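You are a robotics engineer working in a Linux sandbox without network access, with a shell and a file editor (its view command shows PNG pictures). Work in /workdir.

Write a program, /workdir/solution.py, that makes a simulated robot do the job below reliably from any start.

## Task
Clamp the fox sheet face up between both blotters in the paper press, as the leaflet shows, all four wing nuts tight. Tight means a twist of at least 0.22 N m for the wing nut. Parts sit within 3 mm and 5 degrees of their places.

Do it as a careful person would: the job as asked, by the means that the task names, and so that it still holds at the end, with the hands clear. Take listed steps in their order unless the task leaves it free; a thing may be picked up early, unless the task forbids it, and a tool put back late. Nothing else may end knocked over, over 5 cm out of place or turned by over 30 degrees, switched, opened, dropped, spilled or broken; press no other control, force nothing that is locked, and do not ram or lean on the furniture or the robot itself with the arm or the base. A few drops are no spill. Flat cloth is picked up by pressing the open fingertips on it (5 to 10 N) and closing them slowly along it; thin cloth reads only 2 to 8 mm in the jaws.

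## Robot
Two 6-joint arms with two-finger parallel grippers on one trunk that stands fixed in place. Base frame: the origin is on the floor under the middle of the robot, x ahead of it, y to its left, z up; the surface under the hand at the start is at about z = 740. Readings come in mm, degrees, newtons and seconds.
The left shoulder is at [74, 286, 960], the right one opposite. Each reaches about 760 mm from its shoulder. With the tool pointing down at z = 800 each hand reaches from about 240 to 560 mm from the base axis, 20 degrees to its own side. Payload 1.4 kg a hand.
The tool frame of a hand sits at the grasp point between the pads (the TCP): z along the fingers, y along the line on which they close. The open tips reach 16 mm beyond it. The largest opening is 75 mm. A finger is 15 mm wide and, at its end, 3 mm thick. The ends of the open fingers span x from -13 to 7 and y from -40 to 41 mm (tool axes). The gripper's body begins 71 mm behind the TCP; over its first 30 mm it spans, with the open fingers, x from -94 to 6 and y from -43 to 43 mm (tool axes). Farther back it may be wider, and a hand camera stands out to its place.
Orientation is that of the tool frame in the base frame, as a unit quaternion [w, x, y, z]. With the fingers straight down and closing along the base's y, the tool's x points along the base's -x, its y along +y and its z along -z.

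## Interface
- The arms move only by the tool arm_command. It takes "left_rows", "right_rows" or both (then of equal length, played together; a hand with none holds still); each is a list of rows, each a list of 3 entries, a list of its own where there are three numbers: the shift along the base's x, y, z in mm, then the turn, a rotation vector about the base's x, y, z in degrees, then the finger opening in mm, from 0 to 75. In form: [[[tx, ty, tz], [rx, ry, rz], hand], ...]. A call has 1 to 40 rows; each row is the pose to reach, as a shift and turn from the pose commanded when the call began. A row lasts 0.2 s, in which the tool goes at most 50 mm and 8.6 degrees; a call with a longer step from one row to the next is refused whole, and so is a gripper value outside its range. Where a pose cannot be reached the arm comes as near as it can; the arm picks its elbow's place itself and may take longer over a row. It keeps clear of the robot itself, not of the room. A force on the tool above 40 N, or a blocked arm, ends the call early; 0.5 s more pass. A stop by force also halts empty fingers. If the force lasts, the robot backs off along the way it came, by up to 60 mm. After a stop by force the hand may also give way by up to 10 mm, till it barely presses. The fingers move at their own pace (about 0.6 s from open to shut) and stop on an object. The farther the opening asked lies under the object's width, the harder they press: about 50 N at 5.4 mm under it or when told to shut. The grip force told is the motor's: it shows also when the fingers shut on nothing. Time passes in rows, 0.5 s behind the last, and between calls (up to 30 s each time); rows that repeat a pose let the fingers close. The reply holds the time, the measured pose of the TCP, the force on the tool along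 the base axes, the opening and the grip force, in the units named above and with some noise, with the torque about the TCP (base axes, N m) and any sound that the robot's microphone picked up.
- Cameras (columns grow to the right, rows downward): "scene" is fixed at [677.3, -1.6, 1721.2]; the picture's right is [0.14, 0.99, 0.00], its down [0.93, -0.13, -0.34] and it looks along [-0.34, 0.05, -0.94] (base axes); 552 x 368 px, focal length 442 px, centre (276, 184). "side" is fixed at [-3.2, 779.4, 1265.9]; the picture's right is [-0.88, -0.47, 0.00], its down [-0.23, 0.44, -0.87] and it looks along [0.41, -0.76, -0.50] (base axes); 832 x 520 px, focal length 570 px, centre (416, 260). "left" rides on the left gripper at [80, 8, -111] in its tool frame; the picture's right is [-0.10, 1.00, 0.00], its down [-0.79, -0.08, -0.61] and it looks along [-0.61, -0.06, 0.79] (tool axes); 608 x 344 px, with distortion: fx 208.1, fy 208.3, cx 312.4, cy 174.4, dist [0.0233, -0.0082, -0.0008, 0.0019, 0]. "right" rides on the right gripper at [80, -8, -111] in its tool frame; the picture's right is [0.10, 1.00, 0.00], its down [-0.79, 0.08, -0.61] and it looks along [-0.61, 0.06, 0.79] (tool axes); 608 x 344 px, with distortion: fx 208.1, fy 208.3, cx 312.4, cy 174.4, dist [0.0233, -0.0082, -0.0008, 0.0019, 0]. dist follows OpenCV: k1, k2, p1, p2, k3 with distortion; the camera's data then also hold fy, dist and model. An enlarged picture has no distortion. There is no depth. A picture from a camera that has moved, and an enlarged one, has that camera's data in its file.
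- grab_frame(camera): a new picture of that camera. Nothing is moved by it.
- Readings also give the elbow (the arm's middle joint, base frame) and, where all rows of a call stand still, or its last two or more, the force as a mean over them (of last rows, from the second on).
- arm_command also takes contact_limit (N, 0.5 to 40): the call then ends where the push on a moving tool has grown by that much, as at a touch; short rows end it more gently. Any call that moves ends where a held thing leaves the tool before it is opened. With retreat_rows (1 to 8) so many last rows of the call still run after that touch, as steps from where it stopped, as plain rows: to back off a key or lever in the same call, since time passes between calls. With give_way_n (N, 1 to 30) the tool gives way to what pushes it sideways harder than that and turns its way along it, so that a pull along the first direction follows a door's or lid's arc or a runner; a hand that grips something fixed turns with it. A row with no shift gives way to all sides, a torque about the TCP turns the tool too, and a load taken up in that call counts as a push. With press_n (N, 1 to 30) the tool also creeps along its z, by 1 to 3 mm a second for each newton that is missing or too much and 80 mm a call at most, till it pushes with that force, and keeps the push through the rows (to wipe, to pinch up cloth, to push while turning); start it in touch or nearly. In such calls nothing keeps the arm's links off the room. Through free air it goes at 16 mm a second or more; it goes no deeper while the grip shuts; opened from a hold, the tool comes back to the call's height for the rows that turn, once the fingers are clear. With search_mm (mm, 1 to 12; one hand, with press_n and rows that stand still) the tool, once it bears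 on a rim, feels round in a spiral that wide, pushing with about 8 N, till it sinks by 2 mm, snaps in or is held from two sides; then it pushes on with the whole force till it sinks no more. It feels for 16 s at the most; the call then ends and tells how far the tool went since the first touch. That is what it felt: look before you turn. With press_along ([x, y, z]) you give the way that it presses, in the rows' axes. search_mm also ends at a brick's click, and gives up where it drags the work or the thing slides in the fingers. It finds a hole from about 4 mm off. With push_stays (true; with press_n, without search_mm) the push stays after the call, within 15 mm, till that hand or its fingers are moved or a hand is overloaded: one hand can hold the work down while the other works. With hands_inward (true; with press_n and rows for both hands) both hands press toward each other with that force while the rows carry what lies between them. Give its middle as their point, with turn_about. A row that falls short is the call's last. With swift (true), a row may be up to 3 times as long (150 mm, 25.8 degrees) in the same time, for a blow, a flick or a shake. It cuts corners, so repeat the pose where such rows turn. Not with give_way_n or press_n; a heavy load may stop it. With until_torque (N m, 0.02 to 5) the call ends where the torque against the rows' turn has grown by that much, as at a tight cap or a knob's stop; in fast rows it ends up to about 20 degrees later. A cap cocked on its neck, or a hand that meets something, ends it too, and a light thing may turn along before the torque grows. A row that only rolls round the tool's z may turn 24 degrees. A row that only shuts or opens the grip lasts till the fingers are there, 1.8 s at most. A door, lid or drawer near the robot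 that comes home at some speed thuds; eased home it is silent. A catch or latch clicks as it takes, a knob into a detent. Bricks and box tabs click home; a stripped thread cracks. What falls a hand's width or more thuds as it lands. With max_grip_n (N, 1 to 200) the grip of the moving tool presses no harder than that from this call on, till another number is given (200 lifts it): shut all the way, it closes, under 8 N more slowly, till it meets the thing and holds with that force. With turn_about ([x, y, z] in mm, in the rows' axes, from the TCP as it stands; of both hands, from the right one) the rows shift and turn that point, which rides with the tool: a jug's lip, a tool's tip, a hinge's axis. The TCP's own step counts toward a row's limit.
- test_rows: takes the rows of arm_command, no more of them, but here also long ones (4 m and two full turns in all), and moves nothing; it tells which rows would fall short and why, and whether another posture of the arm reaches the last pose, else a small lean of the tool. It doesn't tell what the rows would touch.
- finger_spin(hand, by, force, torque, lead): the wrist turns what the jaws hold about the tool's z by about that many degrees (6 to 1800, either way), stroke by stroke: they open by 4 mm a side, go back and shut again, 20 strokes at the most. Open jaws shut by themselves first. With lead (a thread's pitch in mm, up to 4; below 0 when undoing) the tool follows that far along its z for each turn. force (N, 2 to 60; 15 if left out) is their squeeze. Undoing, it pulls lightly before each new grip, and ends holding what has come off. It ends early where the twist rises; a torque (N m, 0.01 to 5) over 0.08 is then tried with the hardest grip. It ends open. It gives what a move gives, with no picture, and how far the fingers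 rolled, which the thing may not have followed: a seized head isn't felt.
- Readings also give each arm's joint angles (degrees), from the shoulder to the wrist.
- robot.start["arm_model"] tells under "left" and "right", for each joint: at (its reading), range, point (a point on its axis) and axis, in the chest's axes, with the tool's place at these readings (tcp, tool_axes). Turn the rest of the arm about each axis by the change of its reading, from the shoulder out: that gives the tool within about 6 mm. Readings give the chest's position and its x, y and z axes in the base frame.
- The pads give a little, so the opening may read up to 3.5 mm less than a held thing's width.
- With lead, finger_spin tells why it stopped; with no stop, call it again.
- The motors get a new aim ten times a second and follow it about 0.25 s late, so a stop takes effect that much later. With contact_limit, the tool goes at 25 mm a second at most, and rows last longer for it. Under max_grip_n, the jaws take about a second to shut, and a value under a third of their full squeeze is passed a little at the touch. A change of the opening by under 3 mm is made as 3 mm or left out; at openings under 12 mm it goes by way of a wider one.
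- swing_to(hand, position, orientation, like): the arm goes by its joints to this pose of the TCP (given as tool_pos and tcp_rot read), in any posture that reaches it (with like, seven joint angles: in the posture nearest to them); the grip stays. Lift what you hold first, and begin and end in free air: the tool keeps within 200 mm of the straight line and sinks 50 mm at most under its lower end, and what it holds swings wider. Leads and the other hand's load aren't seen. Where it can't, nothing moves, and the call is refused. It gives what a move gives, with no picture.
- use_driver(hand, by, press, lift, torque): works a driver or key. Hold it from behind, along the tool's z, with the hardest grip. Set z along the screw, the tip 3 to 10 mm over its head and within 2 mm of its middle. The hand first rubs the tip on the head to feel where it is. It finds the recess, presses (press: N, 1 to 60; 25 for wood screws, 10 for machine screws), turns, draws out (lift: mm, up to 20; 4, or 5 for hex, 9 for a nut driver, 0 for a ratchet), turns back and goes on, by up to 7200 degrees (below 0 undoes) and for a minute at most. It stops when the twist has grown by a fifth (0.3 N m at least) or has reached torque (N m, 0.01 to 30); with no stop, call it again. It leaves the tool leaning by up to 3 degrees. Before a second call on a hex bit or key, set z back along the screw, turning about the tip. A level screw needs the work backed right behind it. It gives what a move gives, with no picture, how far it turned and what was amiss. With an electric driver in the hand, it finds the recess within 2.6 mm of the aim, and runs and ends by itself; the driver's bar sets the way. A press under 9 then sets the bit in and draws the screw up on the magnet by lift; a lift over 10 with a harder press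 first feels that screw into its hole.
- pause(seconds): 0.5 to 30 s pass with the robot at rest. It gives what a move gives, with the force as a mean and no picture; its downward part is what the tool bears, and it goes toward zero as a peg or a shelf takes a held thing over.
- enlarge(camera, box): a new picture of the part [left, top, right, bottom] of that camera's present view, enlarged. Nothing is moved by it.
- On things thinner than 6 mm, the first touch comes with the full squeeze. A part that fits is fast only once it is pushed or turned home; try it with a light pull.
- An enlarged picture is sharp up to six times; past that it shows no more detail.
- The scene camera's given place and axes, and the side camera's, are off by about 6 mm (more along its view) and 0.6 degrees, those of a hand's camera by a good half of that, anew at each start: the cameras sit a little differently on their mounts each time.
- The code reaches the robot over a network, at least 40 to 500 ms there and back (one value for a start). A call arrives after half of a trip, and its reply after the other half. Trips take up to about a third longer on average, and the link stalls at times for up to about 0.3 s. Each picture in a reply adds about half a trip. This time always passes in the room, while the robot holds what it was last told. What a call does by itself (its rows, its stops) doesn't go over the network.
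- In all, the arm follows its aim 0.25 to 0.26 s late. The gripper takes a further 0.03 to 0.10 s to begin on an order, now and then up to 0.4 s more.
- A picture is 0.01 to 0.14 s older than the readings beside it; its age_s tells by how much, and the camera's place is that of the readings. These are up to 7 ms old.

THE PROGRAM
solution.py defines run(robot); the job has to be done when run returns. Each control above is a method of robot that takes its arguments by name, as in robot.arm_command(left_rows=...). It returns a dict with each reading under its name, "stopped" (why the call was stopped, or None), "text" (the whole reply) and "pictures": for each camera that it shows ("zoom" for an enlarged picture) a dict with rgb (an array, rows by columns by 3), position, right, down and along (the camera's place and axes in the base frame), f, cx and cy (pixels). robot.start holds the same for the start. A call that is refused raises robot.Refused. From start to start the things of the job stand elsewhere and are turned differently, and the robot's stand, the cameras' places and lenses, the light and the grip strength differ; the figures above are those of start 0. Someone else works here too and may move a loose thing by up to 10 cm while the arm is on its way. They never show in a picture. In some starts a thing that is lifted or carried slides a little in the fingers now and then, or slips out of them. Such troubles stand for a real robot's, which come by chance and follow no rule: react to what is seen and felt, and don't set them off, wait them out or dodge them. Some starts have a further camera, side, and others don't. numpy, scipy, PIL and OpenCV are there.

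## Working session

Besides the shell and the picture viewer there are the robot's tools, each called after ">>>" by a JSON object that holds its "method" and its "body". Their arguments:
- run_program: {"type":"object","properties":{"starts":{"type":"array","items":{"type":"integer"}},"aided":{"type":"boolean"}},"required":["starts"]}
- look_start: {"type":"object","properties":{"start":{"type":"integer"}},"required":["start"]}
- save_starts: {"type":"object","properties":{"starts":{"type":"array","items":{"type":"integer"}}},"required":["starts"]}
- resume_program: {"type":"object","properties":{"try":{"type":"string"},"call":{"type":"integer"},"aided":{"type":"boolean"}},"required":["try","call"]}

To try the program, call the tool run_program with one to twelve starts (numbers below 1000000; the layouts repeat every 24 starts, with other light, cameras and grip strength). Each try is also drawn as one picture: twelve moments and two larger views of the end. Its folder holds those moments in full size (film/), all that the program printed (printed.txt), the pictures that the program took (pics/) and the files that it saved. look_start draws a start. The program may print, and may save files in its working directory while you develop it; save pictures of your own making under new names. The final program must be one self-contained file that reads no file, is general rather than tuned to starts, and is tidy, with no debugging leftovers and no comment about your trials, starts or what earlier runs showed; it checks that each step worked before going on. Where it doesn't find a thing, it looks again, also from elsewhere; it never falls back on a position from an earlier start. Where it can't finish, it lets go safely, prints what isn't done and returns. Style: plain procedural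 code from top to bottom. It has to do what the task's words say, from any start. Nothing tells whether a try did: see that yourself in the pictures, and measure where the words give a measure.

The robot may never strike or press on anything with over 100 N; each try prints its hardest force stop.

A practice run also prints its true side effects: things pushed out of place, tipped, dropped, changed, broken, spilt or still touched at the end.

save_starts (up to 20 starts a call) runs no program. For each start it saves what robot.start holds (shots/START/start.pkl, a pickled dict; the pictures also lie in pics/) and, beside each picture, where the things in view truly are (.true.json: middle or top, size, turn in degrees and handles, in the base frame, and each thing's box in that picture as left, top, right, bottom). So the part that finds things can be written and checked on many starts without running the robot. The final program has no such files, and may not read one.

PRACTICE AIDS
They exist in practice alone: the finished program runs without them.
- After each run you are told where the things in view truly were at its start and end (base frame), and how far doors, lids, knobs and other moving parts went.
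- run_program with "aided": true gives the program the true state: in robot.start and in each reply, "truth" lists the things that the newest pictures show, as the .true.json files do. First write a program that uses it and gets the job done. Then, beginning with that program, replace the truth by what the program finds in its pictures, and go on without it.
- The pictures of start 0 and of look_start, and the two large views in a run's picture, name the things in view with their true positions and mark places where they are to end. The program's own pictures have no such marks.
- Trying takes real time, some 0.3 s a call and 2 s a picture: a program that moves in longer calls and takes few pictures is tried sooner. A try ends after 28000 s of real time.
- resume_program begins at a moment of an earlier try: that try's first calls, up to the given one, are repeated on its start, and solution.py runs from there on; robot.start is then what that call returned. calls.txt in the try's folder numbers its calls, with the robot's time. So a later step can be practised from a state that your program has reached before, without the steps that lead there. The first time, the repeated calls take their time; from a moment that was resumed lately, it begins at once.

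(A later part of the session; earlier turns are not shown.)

```bash
cd /workdir && cat src/a_geom.py src/b_arm.py
```

```text
"""Loads the paper press: blotter, fox sheet, blotter, plate, washers, wing nuts.

Lengths are in mm and angles in degrees. A pose is a 4 x 4 matrix. The fixed camera finds
the parts; each arm is calibrated against the outline on the press base, and its hand
camera guides every grasp and every insertion.
"""
import itertools
import re
from types import SimpleNamespace

import cv2
import numpy as np
from scipy.optimize import least_squares
from scipy.spatial.transform import Rotation

X, Y, Z = np.eye(3)
FLIP = np.diag([-1.0, 1.0, -1.0])

# Heights; the board's top is taken as the datum and the arms are calibrated to it.
TABLE_Z, BOARD_Z, BASE_Z = 740.0, 748.0, 770.5

# Half sizes and other dimensions of the parts.
BOARD, TRUNK = (160.0, 395.0), (177.0, 422.0, 850.0)
PRESS = (118.0, 95.0)
OUTLINE = (85.7, 64.9)
STUDS = np.array([[98.0, 75, 0], [-98, 75, 0], [-98, -75, 0], [98, -75, 0]])
STUD_HEIGHT = 34.5
PLATE_THICK = 12.0
HANDLE, HANDLE_TOP = (50.0, 11.0), 38.0

job = SimpleNamespace()


class Trouble(Exception):
    """A step did not work."""


class Slip(Trouble):
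    """What was held has left the fingers."""


# ---------------------------------------------------------------- geometry

def rot(axis, degrees):
    return cv2.Rodrigues(np.radians(degrees) * np.asarray(axis, float))[0]


def turn_of(R):
    return Rotation.from_matrix(R).as_rotvec(degrees=True)


def unit(v):
    v = np.asarray(v, float)
    return v / (np.linalg.norm(v, axis=-1, keepdims=True) + 1e-12)


def pose(R, p):
    T = np.eye(4)
    T[:3, :3], T[:3, 3] = R, p
    return T


def flat(x, y, z, yaw=0.0):
    return pose(rot(Z, yaw), [x, y, z])


def inv(T):
    return pose(T[:3, :3].T, -T[:3, :3].T @ T[:3, 3])


def apply(T, P):
    return np.asarray(P, float) @ T[:3, :3].T + T[:3, 3]


def shifted(T, d):
    return pose(T[:3, :3], T[:3, 3] + d)


def twisted(T, d):
    """T shifted by d[:3] and turned about its own origin by the rotation vector d[3:]."""
    return pose(rot(d[3:], 1) @ T[:3, :3], T[:3, 3] + d[:3])


def turned(T, point, axis, degrees):
    R = rot(axis, degrees)
    return pose(R @ T[:3, :3], point + R @ (T[:3, 3] - point))


def between(A, B):
    """The twist that takes pose A to pose B."""
    return np.r_[B[:3, 3] - A[:3, 3], turn_of(B[:3, :3] @ A[:3, :3].T)]


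def heading(v):
    return np.degrees(np.arctan2(v[1], v[0]))


def wrap(degrees, period=360):
    return (degrees + period / 2) % period - period / 2


def tilt_of(T):
    return np.degrees(np.arccos(np.clip(T[2, 2], -1, 1)))


def levelled(T, z):
    return flat(T[0, 3], T[1, 3], z, heading(T[:3, 0]))


def pointing_down(yaw=0.0, lean=0.0):
    """Fingers down, the camera behind them as seen along yaw, the tips leaning ahead."""
    return rot(Z, yaw) @ rot(Y, -lean) @ FLIP


def ramp(x, low, high):
    return np.clip((x - low) / (high - low), 0, 1)


def box_distance(T, half, P):
    d = np.abs(apply(inv(T), P)) - half
    return np.linalg.norm(np.maximum(d, 0), axis=-1) + np.minimum(d.max(-1), 0)


def box_points(half, step):
    axes = [np.linspace(-h, h, int(2 * h / step) + 2) if h > 1.5 else [0.0] for h in half]
    return np.array(list(itertools.product(*axes)))


# ---------------------------------------------------------------- arm model

JOINT_RANGE = np.array([[-148, 148], [-88, 118], [-88, 85], [-178, -2], [-88, 88], [-118, 118.0]])
UPPER_ARM, FOREARM, WRIST, HAND = 264.0, np.array([245.0, 0, 60]), 74.0, np.array([44.0, 0, 166.3])
FRICTION_BAND = np.array([0.19, 0.7, 0.45, 0.35, 0.34, 0.34])
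GEAR_PLAY = 0.15
SOFTNESS = np.array([0.8, 0.8, 0.8, 5.7, 5.7, 5.7])
# Spread of the arm's errors: joint zeros, sag, place of the arm, mount of its camera.
ERROR_SPREAD = np.array([1, 1, 2, 3, 3, 2, 0.01, 0.1, 0.3, 0.5, 0.4, 0.01,
                         15, 15, 15, 4, 4, 4, 0.4, 0.4, 0.4])


def chain(arm, q):
    """Points on the joint axes, the axes and the tool pose for joint angles q."""
    R1 = rot(Z, q[0])
    R2, R3, R4 = (R1 @ rot(Y, pitch) for pitch in np.cumsum(q[1:4]))
    R5 = R4 @ rot(X, q[4])
    R6 = R5 @ rot(Z, q[5]) @ FLIP
    steps = [arm.root, R1 @ [20, 0, 0], R2[:, 2] * UPPER_ARM, R3 @ FOREARM, -R4[:, 2] * WRIST, 0 * Z]
    points = np.cumsum(steps, axis=0)
    axes = np.array([Z, R1[:, 1], R1[:, 1], R1[:, 1], R4[:, 0], R5[:, 2]])
    return points, axes, pose(R6, points[5] + R6 @ HAND)


def forward(arm, q):
    return chain(arm, q)[2]


def levers(arm, q, point=0 * Z):
    """For each joint, how far a degree moves the point that lies at this offset from the TCP."""
    points, axes, T = chain(arm, q)
    return np.radians(np.cross(axes, T[:3, 3] + point - points))


def inverse(arm, T):
    """Joint angles for a tool pose, and how many mm the arm is short of full stretch."""
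    wrist = T[:3, 3] - T[:3, :3] @ HAND - arm.root
    pan = heading(wrist)
    M = rot(Z, -pan) @ T[:3, :3] @ FLIP
    pitch, side, roll = np.degrees([np.arctan2(M[0, 2], M[2, 2]), np.arcsin(np.clip(-M[1, 2], -1, 1)),
                                    np.arctan2(M[1, 0], M[1, 1])])
    v = rot(Z, -pan) @ wrist - [20, 0, 0] + rot(Y, pitch)[:, 2] * WRIST
    span, fore = np.hypot(v[0], v[2]), np.linalg.norm(FOREARM)
    bend = np.arccos(np.clip((span ** 2 - UPPER_ARM ** 2 - fore ** 2) / (2 * UPPER_ARM * fore), -1, 1))
    lift = np.degrees(np.arctan2(v[0], v[2]) - np.arctan2(fore * np.sin(bend), UPPER_ARM + fore * np.cos(bend)))
    elbow = np.degrees(bend - np.arctan2(FOREARM[0], FOREARM[2]))
    return np.array([pan, lift, elbow, pitch - lift - elbow, side, roll]), UPPER_ARM + fore - span


def gravity_torques(arm, q):
    points, axes, T = chain(arm, q)
    masses = [(1, 1.4, points[1:3].mean(0)), (2, 1.0, points[2:4].mean(0)), (4, 0.9, points[4]),
              (5, 0.7, points[4] + 85 * T[:3, 2])]
    torques = np.zeros(6)
    for joint, kg, centre in masses:
        torques[:joint + 1] += (np.cross(centre - points, -0.00981 * kg * Z) * axes).sum(1)[:joint + 1]
    return torques - [0, 7, 4, 0, 0, 0]


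def load_torques(arm, q):
    """The joint torques from the burden, the force that is expected on the tool."""
    return np.degrees(levers(arm, q)) @ arm.burden / 1000 if arm.burden.any() else np.zeros(6)


def joint_errors(arm, q):
    return arm.errors[:6] + arm.errors[6:12] * (gravity_torques(arm, q) + load_torques(arm, q))


def true_pose(arm, q, play=0.0):
    return shifted(forward(arm, q + joint_errors(arm, q) + play * np.eye(6)[0]), arm.errors[12:15])


def joints_for(arm, T):
    """Joint readings that truly put the tool at T, and the room left to the arm's limits."""
    q, spare = inverse(arm, shifted(T, -arm.errors[12:15]))
    q = q - joint_errors(arm, q - arm.errors[:6])
    room = np.minimum(q - JOINT_RANGE[:, 0], JOINT_RANGE[:, 1] - q).min() - 1.5
    return q, min(room, spare - 3, (q[2] + 64) / 2)


def tool_pose(arm):
    return true_pose(arm, arm.q, arm.play)


def camera_mount(arm):
    return twisted(arm.mount, arm.errors[15:])


def read_pose(reading, name):
    w, x, y, z = reading[name + "_tcp_rot"]
    return pose(Rotation.from_quat([x, y, z, w]).as_matrix(), reading[name + "_tool_pos"])


def read_joints(arm, reading):
    """The joint angles, from their own readings and the finer one of the tool's position."""
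    signs = [-arm.side, 1, 1, 1, arm.side, arm.side]
    q = (np.delete(reading[arm.name + "_joint angles"], 2) - [0, 0, 90, 90, 90, 0]) * signs
    L = levers(arm, q)
    return q + L @ np.linalg.solve(L.T @ L + 4 * np.eye(3), reading[arm.name + "_tool_pos"] - forward(arm, q)[:3, 3])


def make_arm(name):
    start = job.robot.start
    first_axis = start["arm_model"][name]["point"][0]
    T = read_pose(start, name)
    arm = SimpleNamespace(name=name, side=1 if name == "left" else -1, command=T, errors=np.zeros(21),
                          root=np.add(start["chest position"], [first_axis[0], first_axis[1], 0]),
                          mount=inv(T) @ camera_pose(start["pictures"][name]), play=0.0,
                          opening=75.0, held=None, hold=None, load=None, burden=0 * Z, sag=np.zeros(6),
                          adrift=False, calibrated=False)
    arm.q = read_joints(arm, start)
    return arm


def note(reply):
    """Takes over the readings of a reply."""
    for arm in job.arms:
        if arm.name + "_tool_pos" in reply:
            q = read_joints(arm, reply)
            arm.play = np.clip(arm.play - (q[0] - arm.q[0]), -GEAR_PLAY, GEAR_PLAY)
            arm.q, arm.angles = q, list(reply[arm.name + "_joint angles"])
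            arm.gap = reply[arm.name + "_finger_gap"]
            arm.force = np.array(reply.get(arm.name + "_mean force", reply[arm.name + "_wrist_force"]))
            arm.torque = np.array(reply[arm.name + "_wrist_torque"])
    return reply


# ---------------------------------------------------------------- clearance

def hand_balls(opening):
    """Balls (x, y, z, radius) that fill the hand, in tool axes."""
    finger = [(4, 1.5, 14, 2), (-3, 1.5, 14, 2), (3, 2.5, 5, 3), (-11, 2.5, 4, 3), (2, 3.5, -6, 4),
              (-19, 3.5, -6, 4), (0, 6, -20, 6), (-16, 6, -20, 6), (-32, 5, -20, 6), (-4, 10, -38, 10),
              (-26, 10, -38, 10), (-48, 9, -40, 9), (-6, 16, -57, 12), (-34, 16, -57, 12),
              (-62, 16, -57, 12), (-86, 16, -57, 11)]
    balls = [(x, s * (y + opening / 2), z, r) for x, y, z, r in finger for s in (1, -1)]
    balls += [(x, y, -78, 12) for x in (-5, -32, -60, -86) for y in (-32, 0, 32)]
    balls += [(-44, 0, z, 31) for z in (-105, -135)] + [(-44, 0, -170, 40), (-84, 0, -100, 16)]
    balls += [(x, 0, -124, 10) for x in (10, 35, 60)] + [(87, 0, -121, 20)]
    return np.array(balls, float)


def tool_balls(T, opening, load=None):
    balls = hand_balls(opening)
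    if load is not None:
        balls = np.vstack([balls, load])
    return np.c_[apply(T, balls[:, :3]), balls[:, 3]]


def arm_balls(arm, q, opening, load=None):
    points, axes, T = chain(arm, q + arm.errors[:6])
    links = [points[2] + f * (points[3] - points[2]) for f in (0, 0.25, 0.5, 0.75, 1)]
    links += [points[4] + 45 * axes[4], points[1:3].mean(0)]
    balls = np.vstack([np.c_[links, np.full(len(links), 42.0)], tool_balls(T, opening, load)])
    return balls + np.r_[arm.errors[12:15], 0]


def clearances(balls, skip=()):
    """For each thing of the room, the least distance to it from the balls."""
    return np.array([(box_distance(T, half, balls[..., :3]) - balls[..., 3]).min(-1)
                     for name, (T, half) in obstacles().items() if not name.startswith(tuple(skip))])


def clearance(balls, skip=()):
    return clearances(balls, skip).min()


def arms_apart(arm, balls):
    other = job.arms[arm is job.arms[0]]
    theirs = arm_balls(other, other.q, other.opening, other.load)[::2]
    ours = balls.reshape(-1, 4)[::3]
    return (np.linalg.norm(ours[:, None, :3] - theirs[:, :3], axis=2) - ours[:, 3:] - theirs[:, 3]).min()


def posture_ok(arm, T, opening, margin, skip=(), load=None):
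    q, room = joints_for(arm, T)
    return room > 0 and clearance(arm_balls(arm, q, opening, load), skip) > margin


def leg_clear(arm, qa, qb, margin):
    """Whether the joints can go straight from qa to qb; less room is asked to things close to the ends."""
    for degrees in (12, 1.5):
        steps = int(np.abs((qb - qa) * [1.5, 1.5, 1.2, 1, 1, 0.6]).max() / degrees) + 2
        balls = np.array([arm_balls(arm, q, arm.opening, arm.load) for q in np.linspace(qa, qb, steps)])
        room = clearances(balls)
        if (room.min(1) < np.minimum(margin, room[:, [0, -1]].min(1) - 1)).any() or arms_apart(arm, balls) < 25:
            return False
    return True


def plan(arm, goal, margin=22):
    """Joint waypoints from the present posture to the goal that keep clear of the room."""
    def raised(q, height, back):
        T = true_pose(arm, q)
        inward = unit((arm.root - T[:3, 3]) * [1, 1, 0])
        high = joints_for(arm, shifted(T, height * Z + back * inward))[0]
        return np.clip(high, JOINT_RANGE[:, 0] + [4, 4, 26, 4, 4, 4], JOINT_RANGE[:, 1] - 4)

    lifts = [(0, 0), (35, 0), (80, 10), (140, 30), (210, 60)]
    pairs = sorted(itertools.product(lifts, lifts), key=lambda p: p[0][0] + p[1][0])
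    routes = [[raised(arm.q, *a)] * (a[0] > 0) + [raised(goal, *b)] * (b[0] > 0) for a, b in pairs]
    for a, b in pairs:
        first, last = raised(arm.q, *a), raised(goal, *b)
        for folded in ([5, -5, -85], [-10, 0, -75]):
            middle = (first + last) / 2
            middle[1:4] = folded
            routes.append([first, middle, last])
    known = {}
    ends = clearances(np.array([arm_balls(arm, q, arm.opening, arm.load) for q in (arm.q, goal)]))
    for route in routes:
        points = [arm.q] + route + [goal]
        room = clearances(np.array([arm_balls(arm, q, arm.opening, arm.load) for q in points]))
        if (room.min(1) < np.minimum(margin, ends.min(1) - 1)).any():
            continue
        for qa, qb in zip(points, points[1:]):
            key = (qa.tobytes(), qb.tobytes())
            if key not in known:
                known[key] = leg_clear(arm, qa, qb, margin)
            if not known[key]:
                break
        else:
            return points[1:]
    if margin > 8:
        return plan(arm, goal, margin / 2)
    raise Trouble("no clear way for the %s arm" % arm.name)


# ---------------------------------------------------------------- motion

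def send(arm, commands, opening=None, **options):
    """Plays commanded tool poses as rows and returns the last reply."""
    if opening is not None:
        arm.opening = float(np.clip(opening, 0, 75))
    for first in range(0, len(commands), 40):
        part = commands[first:first + 40]
        steps = [between(arm.command, T) for T in part]
        rows = [[d[:3].tolist(), d[3:].tolist(), arm.opening] for d in steps]
        reply = note(job.robot.arm_command(**{arm.name + "_rows": rows}, **options))
        record(arm, [arm.command] + part, options)  # DEV
        arm.command = part[-1]
        if reply["stopped"]:
            arm.command, arm.adrift = forward(arm, arm.q), True
            break
        short = re.search(r"out of reach.*?row (\d+)", reply["text"])
        if short:
            arm.command, arm.adrift = part[min(int(short[1]), len(part)) - 1], True
            break
    return reply


def joint_rows(arm, waypoints, speed, start=None):
    """Commanded poses along joint waypoints at up to speed mm a row, eased at both ends."""
    points = [inverse(arm, arm.command)[0] if start is None else start] + list(waypoints)
    fine = [points[0]]
    for qa, qb in zip(points, points[1:]):
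        count = int(np.abs(qb - qa).max() / 2) + 1
        fine += [qa + (qb - qa) * (i + 1) / count for i in range(count)]
    poses = [forward(arm, q) for q in fine]
    steps = np.array([between(A, B) for A, B in zip(poses, poses[1:])])
    cost = np.maximum(np.linalg.norm(steps[:, :3], axis=1) / speed,
                      np.linalg.norm(steps[:, 3:], axis=1) / min(8.0, speed / 3))
    along = np.r_[0, np.cumsum(cost + 1e-9)]
    count = int(along[-1]) + 1
    pace = np.r_[0.5, np.ones(count - 1), 0.5] if count > 2 else np.ones(count)
    marks = np.cumsum(pace) / pace.sum() * along[-1]
    return [forward(arm, np.array([np.interp(m, along, joint) for joint in np.transpose(fine)])) for m in marks]


def against_friction(arm, goal, start):
    """The joint command that ends at the goal readings although the joints drag."""
    command = goal + arm.sag + FRICTION_BAND * np.clip((goal - start) / 0.12, -1, 1) - SOFTNESS * load_torques(arm, goal)
    return np.clip(command, JOINT_RANGE[:, 0] + 0.3, JOINT_RANGE[:, 1] - 0.3)


def goal_joints(arm, T):
    q, room = joints_for(arm, T)
    if room < -30:
        raise Trouble("out of the %s arm's reach" % arm.name)
    q[0] -= np.clip(arm.play - 3 * (q[0] - arm.play - arm.q[0]), -GEAR_PLAY, GEAR_PLAY)
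    return q


def checked(reply):
    if reply["stopped"]:
        raise (Slip if "left the tool" in reply["stopped"] else Trouble)("the arm was stopped: " + reply["stopped"])
    return reply


def regain(arm):
    """Sets the commanded pose anew, in free air: it drifts over many calls, and is lost where one ends early."""
    T = forward(arm, against_friction(arm, arm.q, arm.q))
    x, y, z, w = Rotation.from_matrix(T[:3, :3]).as_quat()
    try:
        note(job.robot.swing_to(hand=arm.name, position=T[:3, 3].tolist(), orientation=[w, x, y, z], like=arm.angles))
    except job.robot.Refused as refusal:  # DEV
        return log("REGAIN refused", refusal)  # DEV
    except job.robot.Refused:
        return
    log("regain", arm.name, arm.adrift, between(T, forward(arm, arm.q)))  # DEV
    arm.command, arm.adrift = T, False


def travel_joints(arm, goal, speed=46):
    """Goes to a posture in free air by a clear way, slowing down at its corners."""
    regain(arm)
    route, rows = plan(arm, goal), []
    route = [against_friction(arm, end, start) for start, end in zip([arm.q] + route, route)]
    for start, end in zip([None] + route, route):
        rows += joint_rows(arm, [end], speed, start)
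    return checked(send(arm, rows))


def travel(arm, T, opening=None, speed=46):
    """Takes the tool to a pose in free air, with the other arm folded away."""
    if opening is not None and abs(opening - arm.opening) > 2:
        arm.opening = opening
    park(job.arms[arm is job.arms[0]])
    return travel_joints(arm, goal_joints(arm, T), speed)


def glide_route(arm, poses):
    """Joint commands that take the tool along straight lines through the poses."""
    route, here, q = [], tool_pose(arm), arm.q
    for T in poses:
        d = between(here, T)
        count = int(max(np.linalg.norm(d[:3]) / 8, np.linalg.norm(d[3:]) / 4)) + 1
        for i in range(count):
            goal = goal_joints(arm, twisted(here, d * (i + 1) / count))
            route.append(against_friction(arm, goal, q))
            q = goal
        here = T
    return route


def glide(arm, *poses, opening=None, speed=20, **options):
    return send(arm, joint_rows(arm, glide_route(arm, poses), speed), opening, **options)


def wrist_step(arm, shift):
    """The change of the wrist's joints that shifts the tool so in the level."""
    L = levers(arm, arm.q + arm.errors[:6], 10 * tool_pose(arm)[:3, 2])[3:5, :2]
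    return np.r_[0, 0, 0, np.linalg.solve(L @ L.T + 0.3 * np.eye(2), L @ shift), 0]


def settle(arm, T, within=0.8, tries=6):
    """Corrects the command until the readings put the tool at T; the wrist takes up the last bit."""
    for _ in range(tries):
        if arm.adrift:
            regain(arm)
        off = between(tool_pose(arm), T)
        aside, close = np.hypot(*off[:2]), abs(off[2]) < 1 + within and np.linalg.norm(off[3:]) < 1.4
        if close and aside < within:
            return
        goal = goal_joints(arm, T)
        if close and aside < 3:
            goal = arm.q + wrist_step(arm, off[:2])
        moving = np.abs(goal - arm.q) > 0.05
        command = np.where(moving, against_friction(arm, goal, arm.q), inverse(arm, arm.command)[0])
        checked(send(arm, joint_rows(arm, [command], 20)))
        limit = 0.4 + np.linalg.norm(arm.burden) / 3
        arm.sag = np.clip(arm.sag + 0.3 * (goal - arm.q) * moving, -limit, limit)
    log("settle gave up", between(tool_pose(arm), T))  # DEV


def trim(arm, miss):
    """Takes up with the wrist alone the level miss that the function tells; the other joints rest in their friction."""
    leads, each = np.outer([0, 0.3, -0.3], np.ones(6)), np.arange(6)
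    for _ in range(8):
        log("trim", miss())  # DEV
        step = -wrist_step(arm, miss())
        way = (np.sign(step) * (np.abs(step) > [1, 1, 1, 0.11, 0.14, 1])).astype(int)
        if not way.any():
            return
        goal = arm.q + step * np.abs(way)
        checked(send(arm, [forward(arm, goal + leads[way, each] - SOFTNESS * load_torques(arm, goal))] * 2))
        leads[way, each] += 0.7 * (goal - arm.q) * np.abs(way)


def dip(arm, depth):
    """Lowers the tool by the shoulder alone, which keeps it on a known arc however the joints stick."""
    turn = FRICTION_BAND[1] - depth / levers(arm, arm.q + arm.errors[:6])[1, 2]
    rest = arm.q - SOFTNESS * load_torques(arm, arm.q)
    return checked(send(arm, [forward(arm, rest + np.eye(6)[1] * a) for a in np.linspace(0, turn, int(depth / 2.5) + 3)]))


def dip_way(arm):
    """How the tool moves for each mm that it dips."""
    way = levers(arm, arm.q + arm.errors[:6])[1]
    return -way / way[2]


def fingers(arm, opening):
    """Opens or shuts the fingers and returns the gap."""
    send(arm, [arm.command], opening)
    return arm.gap


def park(arm):
    """Folds the arm away to its own side, out of the fixed camera's view of the board."""
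    goal = np.array([85 * arm.side, -5, 5, -20, 0, 0.0])
    if np.abs(goal - arm.q).max() > 5:
        travel_joints(arm, goal)
```

```bash
cd /workdir && cat src/c_vis.py src/d_shapes.py
```

```text
# ---------------------------------------------------------------- pictures

def camera_pose(picture):
    axes = np.c_[picture["right"], picture["down"], picture["along"]]
    return pose(Rotation.from_matrix(axes).as_matrix(), picture["position"])


def make_view(picture, T):
    return SimpleNamespace(image=picture["rgb"].astype("f4"), T=T, f=picture["f"],
                           centre=np.array([picture["cx"], picture["cy"]]), screens=[])


def project(view, P):
    Q = (np.asarray(P, float) - view.T[:3, 3]) @ view.T[:3, :3]
    return Q[..., :2] / np.maximum(Q[..., 2:], 1) * view.f + view.centre


def back_project(view, pixels, z):
    """Where the rays through the pixels meet the level z."""
    xy = (np.asarray(pixels, float) - view.centre) / view.f
    rays = np.concatenate([xy, np.ones_like(xy[..., :1])], -1) @ view.T[:3, :3].T
    return view.T[:3, 3] + rays * (z - view.T[2, 3]) / rays[..., 2:]


def sample(image, pixels):
    grid = (pixels.reshape(len(pixels), -1, 2) - 0.5).astype("f4")
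    values = cv2.remap(image, grid, None, cv2.INTER_LINEAR, borderMode=cv2.BORDER_REPLICATE)
    return values.reshape(pixels.shape[:-1] + image.shape[2:])


def enlarged(camera, T, points, pad):
    """An enlarged picture, from a camera at pose T, that holds the points and pad mm round them."""
    whole = make_view(job.robot.start["pictures"][camera], T)
    size = np.array(whole.image.shape[1::-1], float)
    points = np.reshape(points, (-1, 3))
    pixels = project(whole, points)
    border = pad * whole.f / max(60, apply(inv(T), points)[:, 2].mean())
    low, high = np.clip(pixels.min(0) - border, 0, size), np.clip(pixels.max(0) + border, 0, size)
    half = size / 2 * np.clip(((high - low) / size).max(), 1 / 6, 0.97)
    middle = np.clip((low + high) / 2, half, size - half)
    box = [int(round(v)) for v in np.r_[middle - half, middle + half]]
    return make_view(job.robot.enlarge(camera=camera, box=box)["pictures"]["zoom"], T)


def finger_bodies(arm):
    rim = np.array([[7, 0, 17], [-6, 0, 17], [7, 4, 17], [-6, 4, 17], [7, 17, -30], [7, 0, -30],
                    [-48, 0, -30], [-48, 8, -30]]) + arm.gap / 2 * Y
    return [apply(tool_pose(arm), rim * [1, side, 1]) for side in (1, -1)]


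def arm_bodies(arm, q):
    """Convex bodies round the gripper, its camera and the forearm."""
    T, joints = true_pose(arm, q), chain(arm, q + arm.errors[:6])[0] + arm.errors[12:15]
    return [apply(T, block((52, 45), -200, -30) - 45 * X), apply(T, block((55, 20), -142, -100) + 55 * X),
            (joints[2:5, None] + 36 * np.vstack([np.eye(3), -np.eye(3)])).reshape(-1, 3)]


def scene_view(points, pad):
    view = enlarged("scene", job.scene_pose, points, pad)
    for arm in job.arms:
        view.screens += finger_bodies(arm) + arm_bodies(arm, arm.q)
    return view


def hand_view(arm, points, pad):
    view = enlarged(arm.name, tool_pose(arm) @ camera_mount(arm), points, pad)
    view.screens = finger_bodies(arm)
    return view


def in_sight(view, P, border=3):
    pixels = project(view, P)
    return ((pixels > border) & (pixels < np.array(view.image.shape[1::-1]) - border)).all(-1)


# ---------------------------------------------------------------- colours

def tints(colour):
    """Logarithms of red over green, blue over green, and green."""
    logs = np.log(colour + 4)
    return logs[..., 0] - logs[..., 1], logs[..., 2] - logs[..., 1], logs[..., 1]


def woody(colour):
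    red, blue, _ = tints(colour)
    return ramp(red - blue, 0.10, 0.22) * ramp(red, 0.0, 0.06)


def brassy(colour):
    red, blue, _ = tints(colour)
    return ramp(-blue, 0.12, 0.35) * ramp(-blue - 1.5 * red, -0.05, 0.12)


def bluish(colour):
    red, blue, _ = tints(colour)
    return ramp(blue - red, 0.2, 0.32) * ramp(blue, 0.04, 0.1)


def steely(colour):
    return ramp(colour[..., 2] / (colour[..., 0] + 10), 0.6, 0.85) * ramp(colour[..., 2], 40, 90)


def greenness(colour):
    red, blue, _ = tints(colour)
    return -red - blue / 2


def darkness(colour):
    return (5.5 - tints(colour)[2]) * (1 - woody(colour) / 4)


def contrast(a, b):
    return np.abs(a - b).sum(-1) / (a + b + 20).sum(-1)


# An edge rule rates the colours just inside, on and just outside a supposed edge.

def dark_line(inside, on, outside):
    sides = np.minimum(inside[..., 1], outside[..., 1])
    return np.clip((sides - on[..., 1]) / (sides + 10), 0, 1) * np.maximum(woody(inside), woody(outside))


def any_edge(inside, on, outside):
    return contrast(inside, outside)


def dark_inside(inside, on, outside):
    return np.maximum((outside - inside).sum(-1), 0) / (inside + outside + 20).sum(-1)


def grey_inside(inside, on, outside):
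    less_green = (greenness(outside) - greenness(inside) - 0.04) * ramp(outside[..., 1], 15, 40) * (1 - woody(inside))
    return np.maximum(dark_inside(inside, on, outside), less_green / 2)


def green_inside(inside, on, outside):
    return contrast(inside, outside) * ramp(greenness(inside) - greenness(outside), 0, 0.08) * (1 - woody(outside))


def bluer(a, b):
    (red, blue, _), (other_red, other_blue, _) = tints(a), tints(b)
    return ramp(blue - red - other_blue + other_red, 0.05, 0.18) * ramp(blue - red, 0, 0.12)


def blue_inside(inside, on, outside):
    return contrast(inside, outside) * np.maximum(bluish(inside), bluer(inside, outside))


def blue_outside(inside, on, outside):
    return contrast(inside, outside) * bluer(outside, inside)


def shaded_outside(inside, on, outside):
    (red, blue, green), (other_red, other_blue, other_green) = tints(inside), tints(outside)
    step = green - np.minimum(other_green, tints(on)[2])
    return step * (1 - ramp(np.abs(blue - red - other_blue + other_red), 0.08, 0.16))


def wood_inside(inside, on, outside):
    return contrast(inside, outside) * woody(inside)


def wood_outside(inside, on, outside):
    return contrast(inside, outside) * woody(outside)


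def brass_inside(inside, on, outside):
    return contrast(inside, outside) * np.maximum(brassy(inside) - 0.7 * brassy(outside), 0)


# ---------------------------------------------------------------- shapes

def corners(half, z=0.0):
    a, b = half[:2]
    return np.array([[a, b, z], [-a, b, z], [-a, -b, z], [a, -b, z]], float)


def along_sides(points, count, closed=True):
    """Points on the sides of a polygon and the directions of these sides."""
    starts, ends = (points, np.roll(points, -1, 0)) if closed else (points[:-1], points[1:])
    share = ((np.arange(count) + 0.5) / count)[:, None]
    P = starts[:, None] + (ends - starts)[:, None] * share
    return P.reshape(-1, 3), np.repeat(unit(ends - starts), count, 0)


def circle(centre, radius, count):
    angles = np.arange(count) * 2 * np.pi / count
    outward = np.c_[np.cos(angles), np.sin(angles), 0 * angles]
    return centre + radius * outward, np.cross(Z, outward)


def cylinder(radius, low, high):
    return np.vstack([circle(z * Z, radius, 32)[0] for z in (low, high)])


def block(half, low, high):
    return np.vstack([corners(half, low), corners(half, high)])


def picture_plane(eye, P, middle):
    """P as seen from the eye, in mm across the line of sight to the middle; anticlockwise stays so."""
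    back = unit(eye - middle)
    across = unit(np.cross([0.6, 0.8, 0] if abs(back[2]) > 0.7 else Z, back))
    Q = (P - eye) @ np.c_[across, np.cross(back, across), back]
    return Q[:, :2] * np.linalg.norm(eye - middle) / np.maximum(-Q[:, 2:], 1)


def rim_of(points):
    return cv2.convexHull(points.astype("f4"), returnPoints=False)[:, 0]


def uncovered(eye, P, parts, margin):
    """Which of the points lie outside the outlines of the convex parts."""
    free, spots = np.ones(len(P), bool), picture_plane(eye, P, P.mean(0))
    for part in parts:
        rim = picture_plane(eye, part, P.mean(0))
        rim = rim[rim_of(rim)]
        side = unit(np.roll(rim, -1, 0) - rim)
        free &= ((spots[:, None] - rim) * np.c_[side[:, 1], -side[:, 0]]).sum(2).max(1) > margin
    return free


def silhouette(eye, parts, step):
    """Points and directions on the outline of a body made of convex parts."""
    points, directions = [], []
    for i, part in enumerate(parts):
        rim = part[rim_of(picture_plane(eye, part, part.mean(0)))]
        sides = np.roll(rim, -1, 0) - rim
        ends = np.cumsum(np.linalg.norm(sides, axis=1))
        marks = np.arange(step / 2, ends[-1], step)
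        side = np.searchsorted(ends, marks)
        D = unit(sides[side])
        P = rim[side] + sides[side] - D * (ends[side] - marks)[:, None]
        free = uncovered(eye, P, parts[:i] + parts[i + 1:], step / 3)
        points.append(P[free])
        directions.append(D[free])
    return np.vstack(points), np.vstack(directions)


def make_kind(body, likeness, rule, step, marks=()):
    """A kind of part: convex pieces, the look of its outline, and edges marked on its top."""
    points = np.vstack(body)
    return SimpleNamespace(body=body, likeness=likeness, rule=rule, step=step, marks=marks,
                           middle=(points.max(0) + points.min(0)) / 2, half=np.ptp(points, axis=0) / 2)


WING = np.array([[x, y, z] for y in (-1.8, 1.8) for x, z in
                 ((5.9, 2.3), (13.2, 4.4), (19.8, 12.6), (17.3, 20.2), (11.6, 20.2), (6.1, 10.1))])
NUT = make_kind([cylinder(7.9, 0, 10.3), WING, WING * [-1, 1, 1]], brassy, brass_inside, 1.2,
                [circle(10.3 * Z, 4.35, 20) + (dark_inside,)])
WASHER = make_kind([cylinder(11, -4, 4)], darkness, grey_inside, 1.5, [circle(4 * Z, 4.4, 20) + (any_edge,)])
PLATE = make_kind([block(PRESS, 0, PLATE_THICK), block(HANDLE, PLATE_THICK, HANDLE_TOP)], woody, any_edge, 8,
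                  [circle(stud + PLATE_THICK * Z, 5, 12) + (dark_inside,) for stud in STUDS])
COVERED_PLATE = make_kind(PLATE.body, woody, any_edge, 8)
BASE = make_kind([block(PRESS, -17, 0)], woody, None, 8, [along_sides(corners(OUTLINE), 30) + (dark_line,)])
RIMMED_BASE = make_kind(BASE.body, woody, any_edge, 8, BASE.marks)
BLOTTER = make_kind([block((83, 62), -1, 1)], bluish, blue_inside, 5)
FOX = make_kind([block((74, 52.5), -0.3, 0.3)], None, any_edge, 5)


def edges_of(kind, eye):
    """The edges (points, directions, rule) that a part shows to an eye given in its own axes."""
    edges = [silhouette(eye, kind.body, kind.step) + (kind.rule,)] if kind.rule else []
    for P, D, rule in kind.marks:
        if unit(eye - P[0])[2] > 0.3:
            free = uncovered(eye, P, kind.body[1:], kind.step / 3)
            edges.append((P[free], D[free], rule))
    return edges


# ---------------------------------------------------------------- fitting shapes to pictures

def outward(view, T, P, D):
    """The pixels of the points P, which run anticlockwise along D as seen, and their outward normals."""
    pixels = project(view, apply(T, P))
    tangent = unit(project(view, apply(T, P + 0.1 * D)) - pixels)
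    return pixels, np.c_[-tangent[:, 1], tangent[:, 0]]


def find_edges(view, T, P, D, rule, span):
    """Seeks edges up to span pixels across the projected points: their places, normals and strengths."""
    pixels, normal = outward(view, T, P, D)
    steps = np.arange(-int(2 * span) - 5, int(2 * span) + 6) / 2
    spots = (pixels[:, None, None] + steps[:, None, None] * normal[:, None, None]
             + np.array([[-1.5], [0], [1.5]]) * (normal[:, ::-1] * [1, -1])[:, None, None])
    profile = sample(view.image, spots).mean(2)
    score, steps = rule(profile[:, :-8], profile[:, 4:-4], profile[:, 8:]), steps[4:-4]
    peaks = score[:, 1:-1] * (score[:, 1:-1] >= np.maximum(score[:, :-2], score[:, 2:]))
    best, each = np.argmax(peaks * (1 - 0.6 * (steps[1:-1] / span) ** 2), 1), np.arange(len(P))
    a, b, c = (score[each, best + i] for i in range(3))
    offset = steps[best + 1] + 0.25 * np.clip((a - c) / (a - 2 * b + c - 1e-9), -1, 1)
    if rule is not dark_line:
        across = profile[each[:, None], best[:, None] + np.arange(11)]
        change = across[:, -1:] - across[:, :1]
        mix = ((across - across[:, :1]) * change).sum(2) / ((change ** 2).sum(2) + 1)
        offset = steps[best + 1] + (5.5 - np.clip(mix, 0, 1).sum(1)) / 2
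    return pixels + offset[:, None] * normal, normal, ramp(peaks[each, best], 0.025, 0.1)


def fit(view, T, shape, spread, spans, prior=None):
    """Moves the pose T until the shape's edges lie on those in the view.

    The shape is a kind of part or a list of edges; spread tells how far the pose may leave
    the prior. Returns the pose and the share of the visible edge points that were found.
    """
    prior, stiffness = T if prior is None else prior, 1 / np.square(spread)
    for span in spans:
        seen, total = [], 0
        for P, D, rule in shape if isinstance(shape, list) else edges_of(shape, apply(inv(T), view.T[:3, 3])):
            total += len(P)
            if len(P):
                shown = in_sight(view, apply(T, P)) & uncovered(view.T[:3, 3], apply(T, P), view.screens, 0.5)
                if shown.any():
                    seen.append((P[shown],) + find_edges(view, T, P[shown], D[shown], rule, span))
        if not seen:
            return T, 0.0
        P, spots, normal, strength = (np.concatenate(column) for column in zip(*seen))

        def misses(U):
            return ((project(view, apply(U, P)) - spots) * normal).sum(1)

        for step in range(6):
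            miss = misses(T)
            J = np.array([misses(twisted(T, 0.01 * e)) - miss for e in np.eye(6)]).T / 0.01
            scale = max(0.8, 0.7 * span * 0.6 ** step)
            weight = strength / (1 + (miss / scale) ** 2) ** 2 / max(1, scale) ** 2
            T = twisted(T, -np.linalg.solve(J.T @ (J * weight[:, None]) + np.diag(stiffness),
                                            J.T @ (weight * miss) + between(prior, T) * stiffness))
    slack = max(1.5, 0.25 * pixels_per_mm(view, T))
    job.last_fit = view, spots, strength, strength * (np.abs(misses(T)) < slack)  # DEV
    return T, float(np.sum(strength * (np.abs(misses(T)) < slack)) / max(len(P), 0.4 * total))


def pixels_per_mm(view, T):
    return view.f / max(50, apply(inv(view.T), T[:3, 3])[2])


def best_overlaps(view, kind, guesses, reach):
    """The guesses, each moved level by up to reach mm to where it covers the most likeness; best first."""
    scale = pixels_per_mm(view, guesses[0])
    step = max(1.0, reach * scale / 15)
    shifts = np.stack(np.meshgrid(*[np.arange(-15, 16) * step] * 2), -1).reshape(-1, 1, 2)
    likeness = cv2.GaussianBlur(kind.likeness(view.image).astype("f4"), (0, 0), 0.6 * step)
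    depth, rated = max(1.3 * step, kind.step * scale * 0.7), []
    for T in guesses:
        pixels, normal = outward(view, T, *silhouette(apply(inv(T), view.T[:3, 3]), kind.body, 2 * kind.step))
        inner, outer = (sample(likeness, pixels + side * depth * normal + shifts) for side in (-1, 1))
        score = np.clip(inner - outer, -0.4, 0.4).mean(1)
        spot = project(view, T[:3, 3]) + shifts[score.argmax(), 0]
        rated.append((score.max(), pose(T[:3, :3], back_project(view, spot, T[2, 3]))))
    return [T for score, T in sorted(rated, key=lambda r: -r[0])]


def best_fit(view, kind, guesses, reach, spread, enough=0.85):
    """The best of the fits that begin at the guesses and seek edges up to reach mm away."""
    first = max(4, min(22, reach * pixels_per_mm(view, guesses[0])))
    spans = [first, 0.6 * first + 1, 0.3 * first + 1.5, 3, 2]
    best = (guesses[0], -1.0)
    for T in guesses:
        best = max(best, fit(view, T, kind, spread, spans), key=lambda result: result[1])
        if best[1] > enough:
            break
    fit(view, best[0], kind, spread, [2])  # DEV
    return best


def locate(view, kind, guesses, reach, spread, tries=3):
    """The pose of a part that lies within reach mm of one of the guesses, and how well it fits."""
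    return best_fit(view, kind, best_overlaps(view, kind, guesses, reach)[:tries], 1 + reach / 6, spread)


def nudged(T):
    return [T @ flat(x, y, 0) for x, y in ((0, 0), (4, 0), (-4, 0), (0, 4), (0, -4))]


def swivelled(T, angles):
    return [pose(rot(Z, a) @ T[:3, :3], T[:3, 3]) for a in angles]
```

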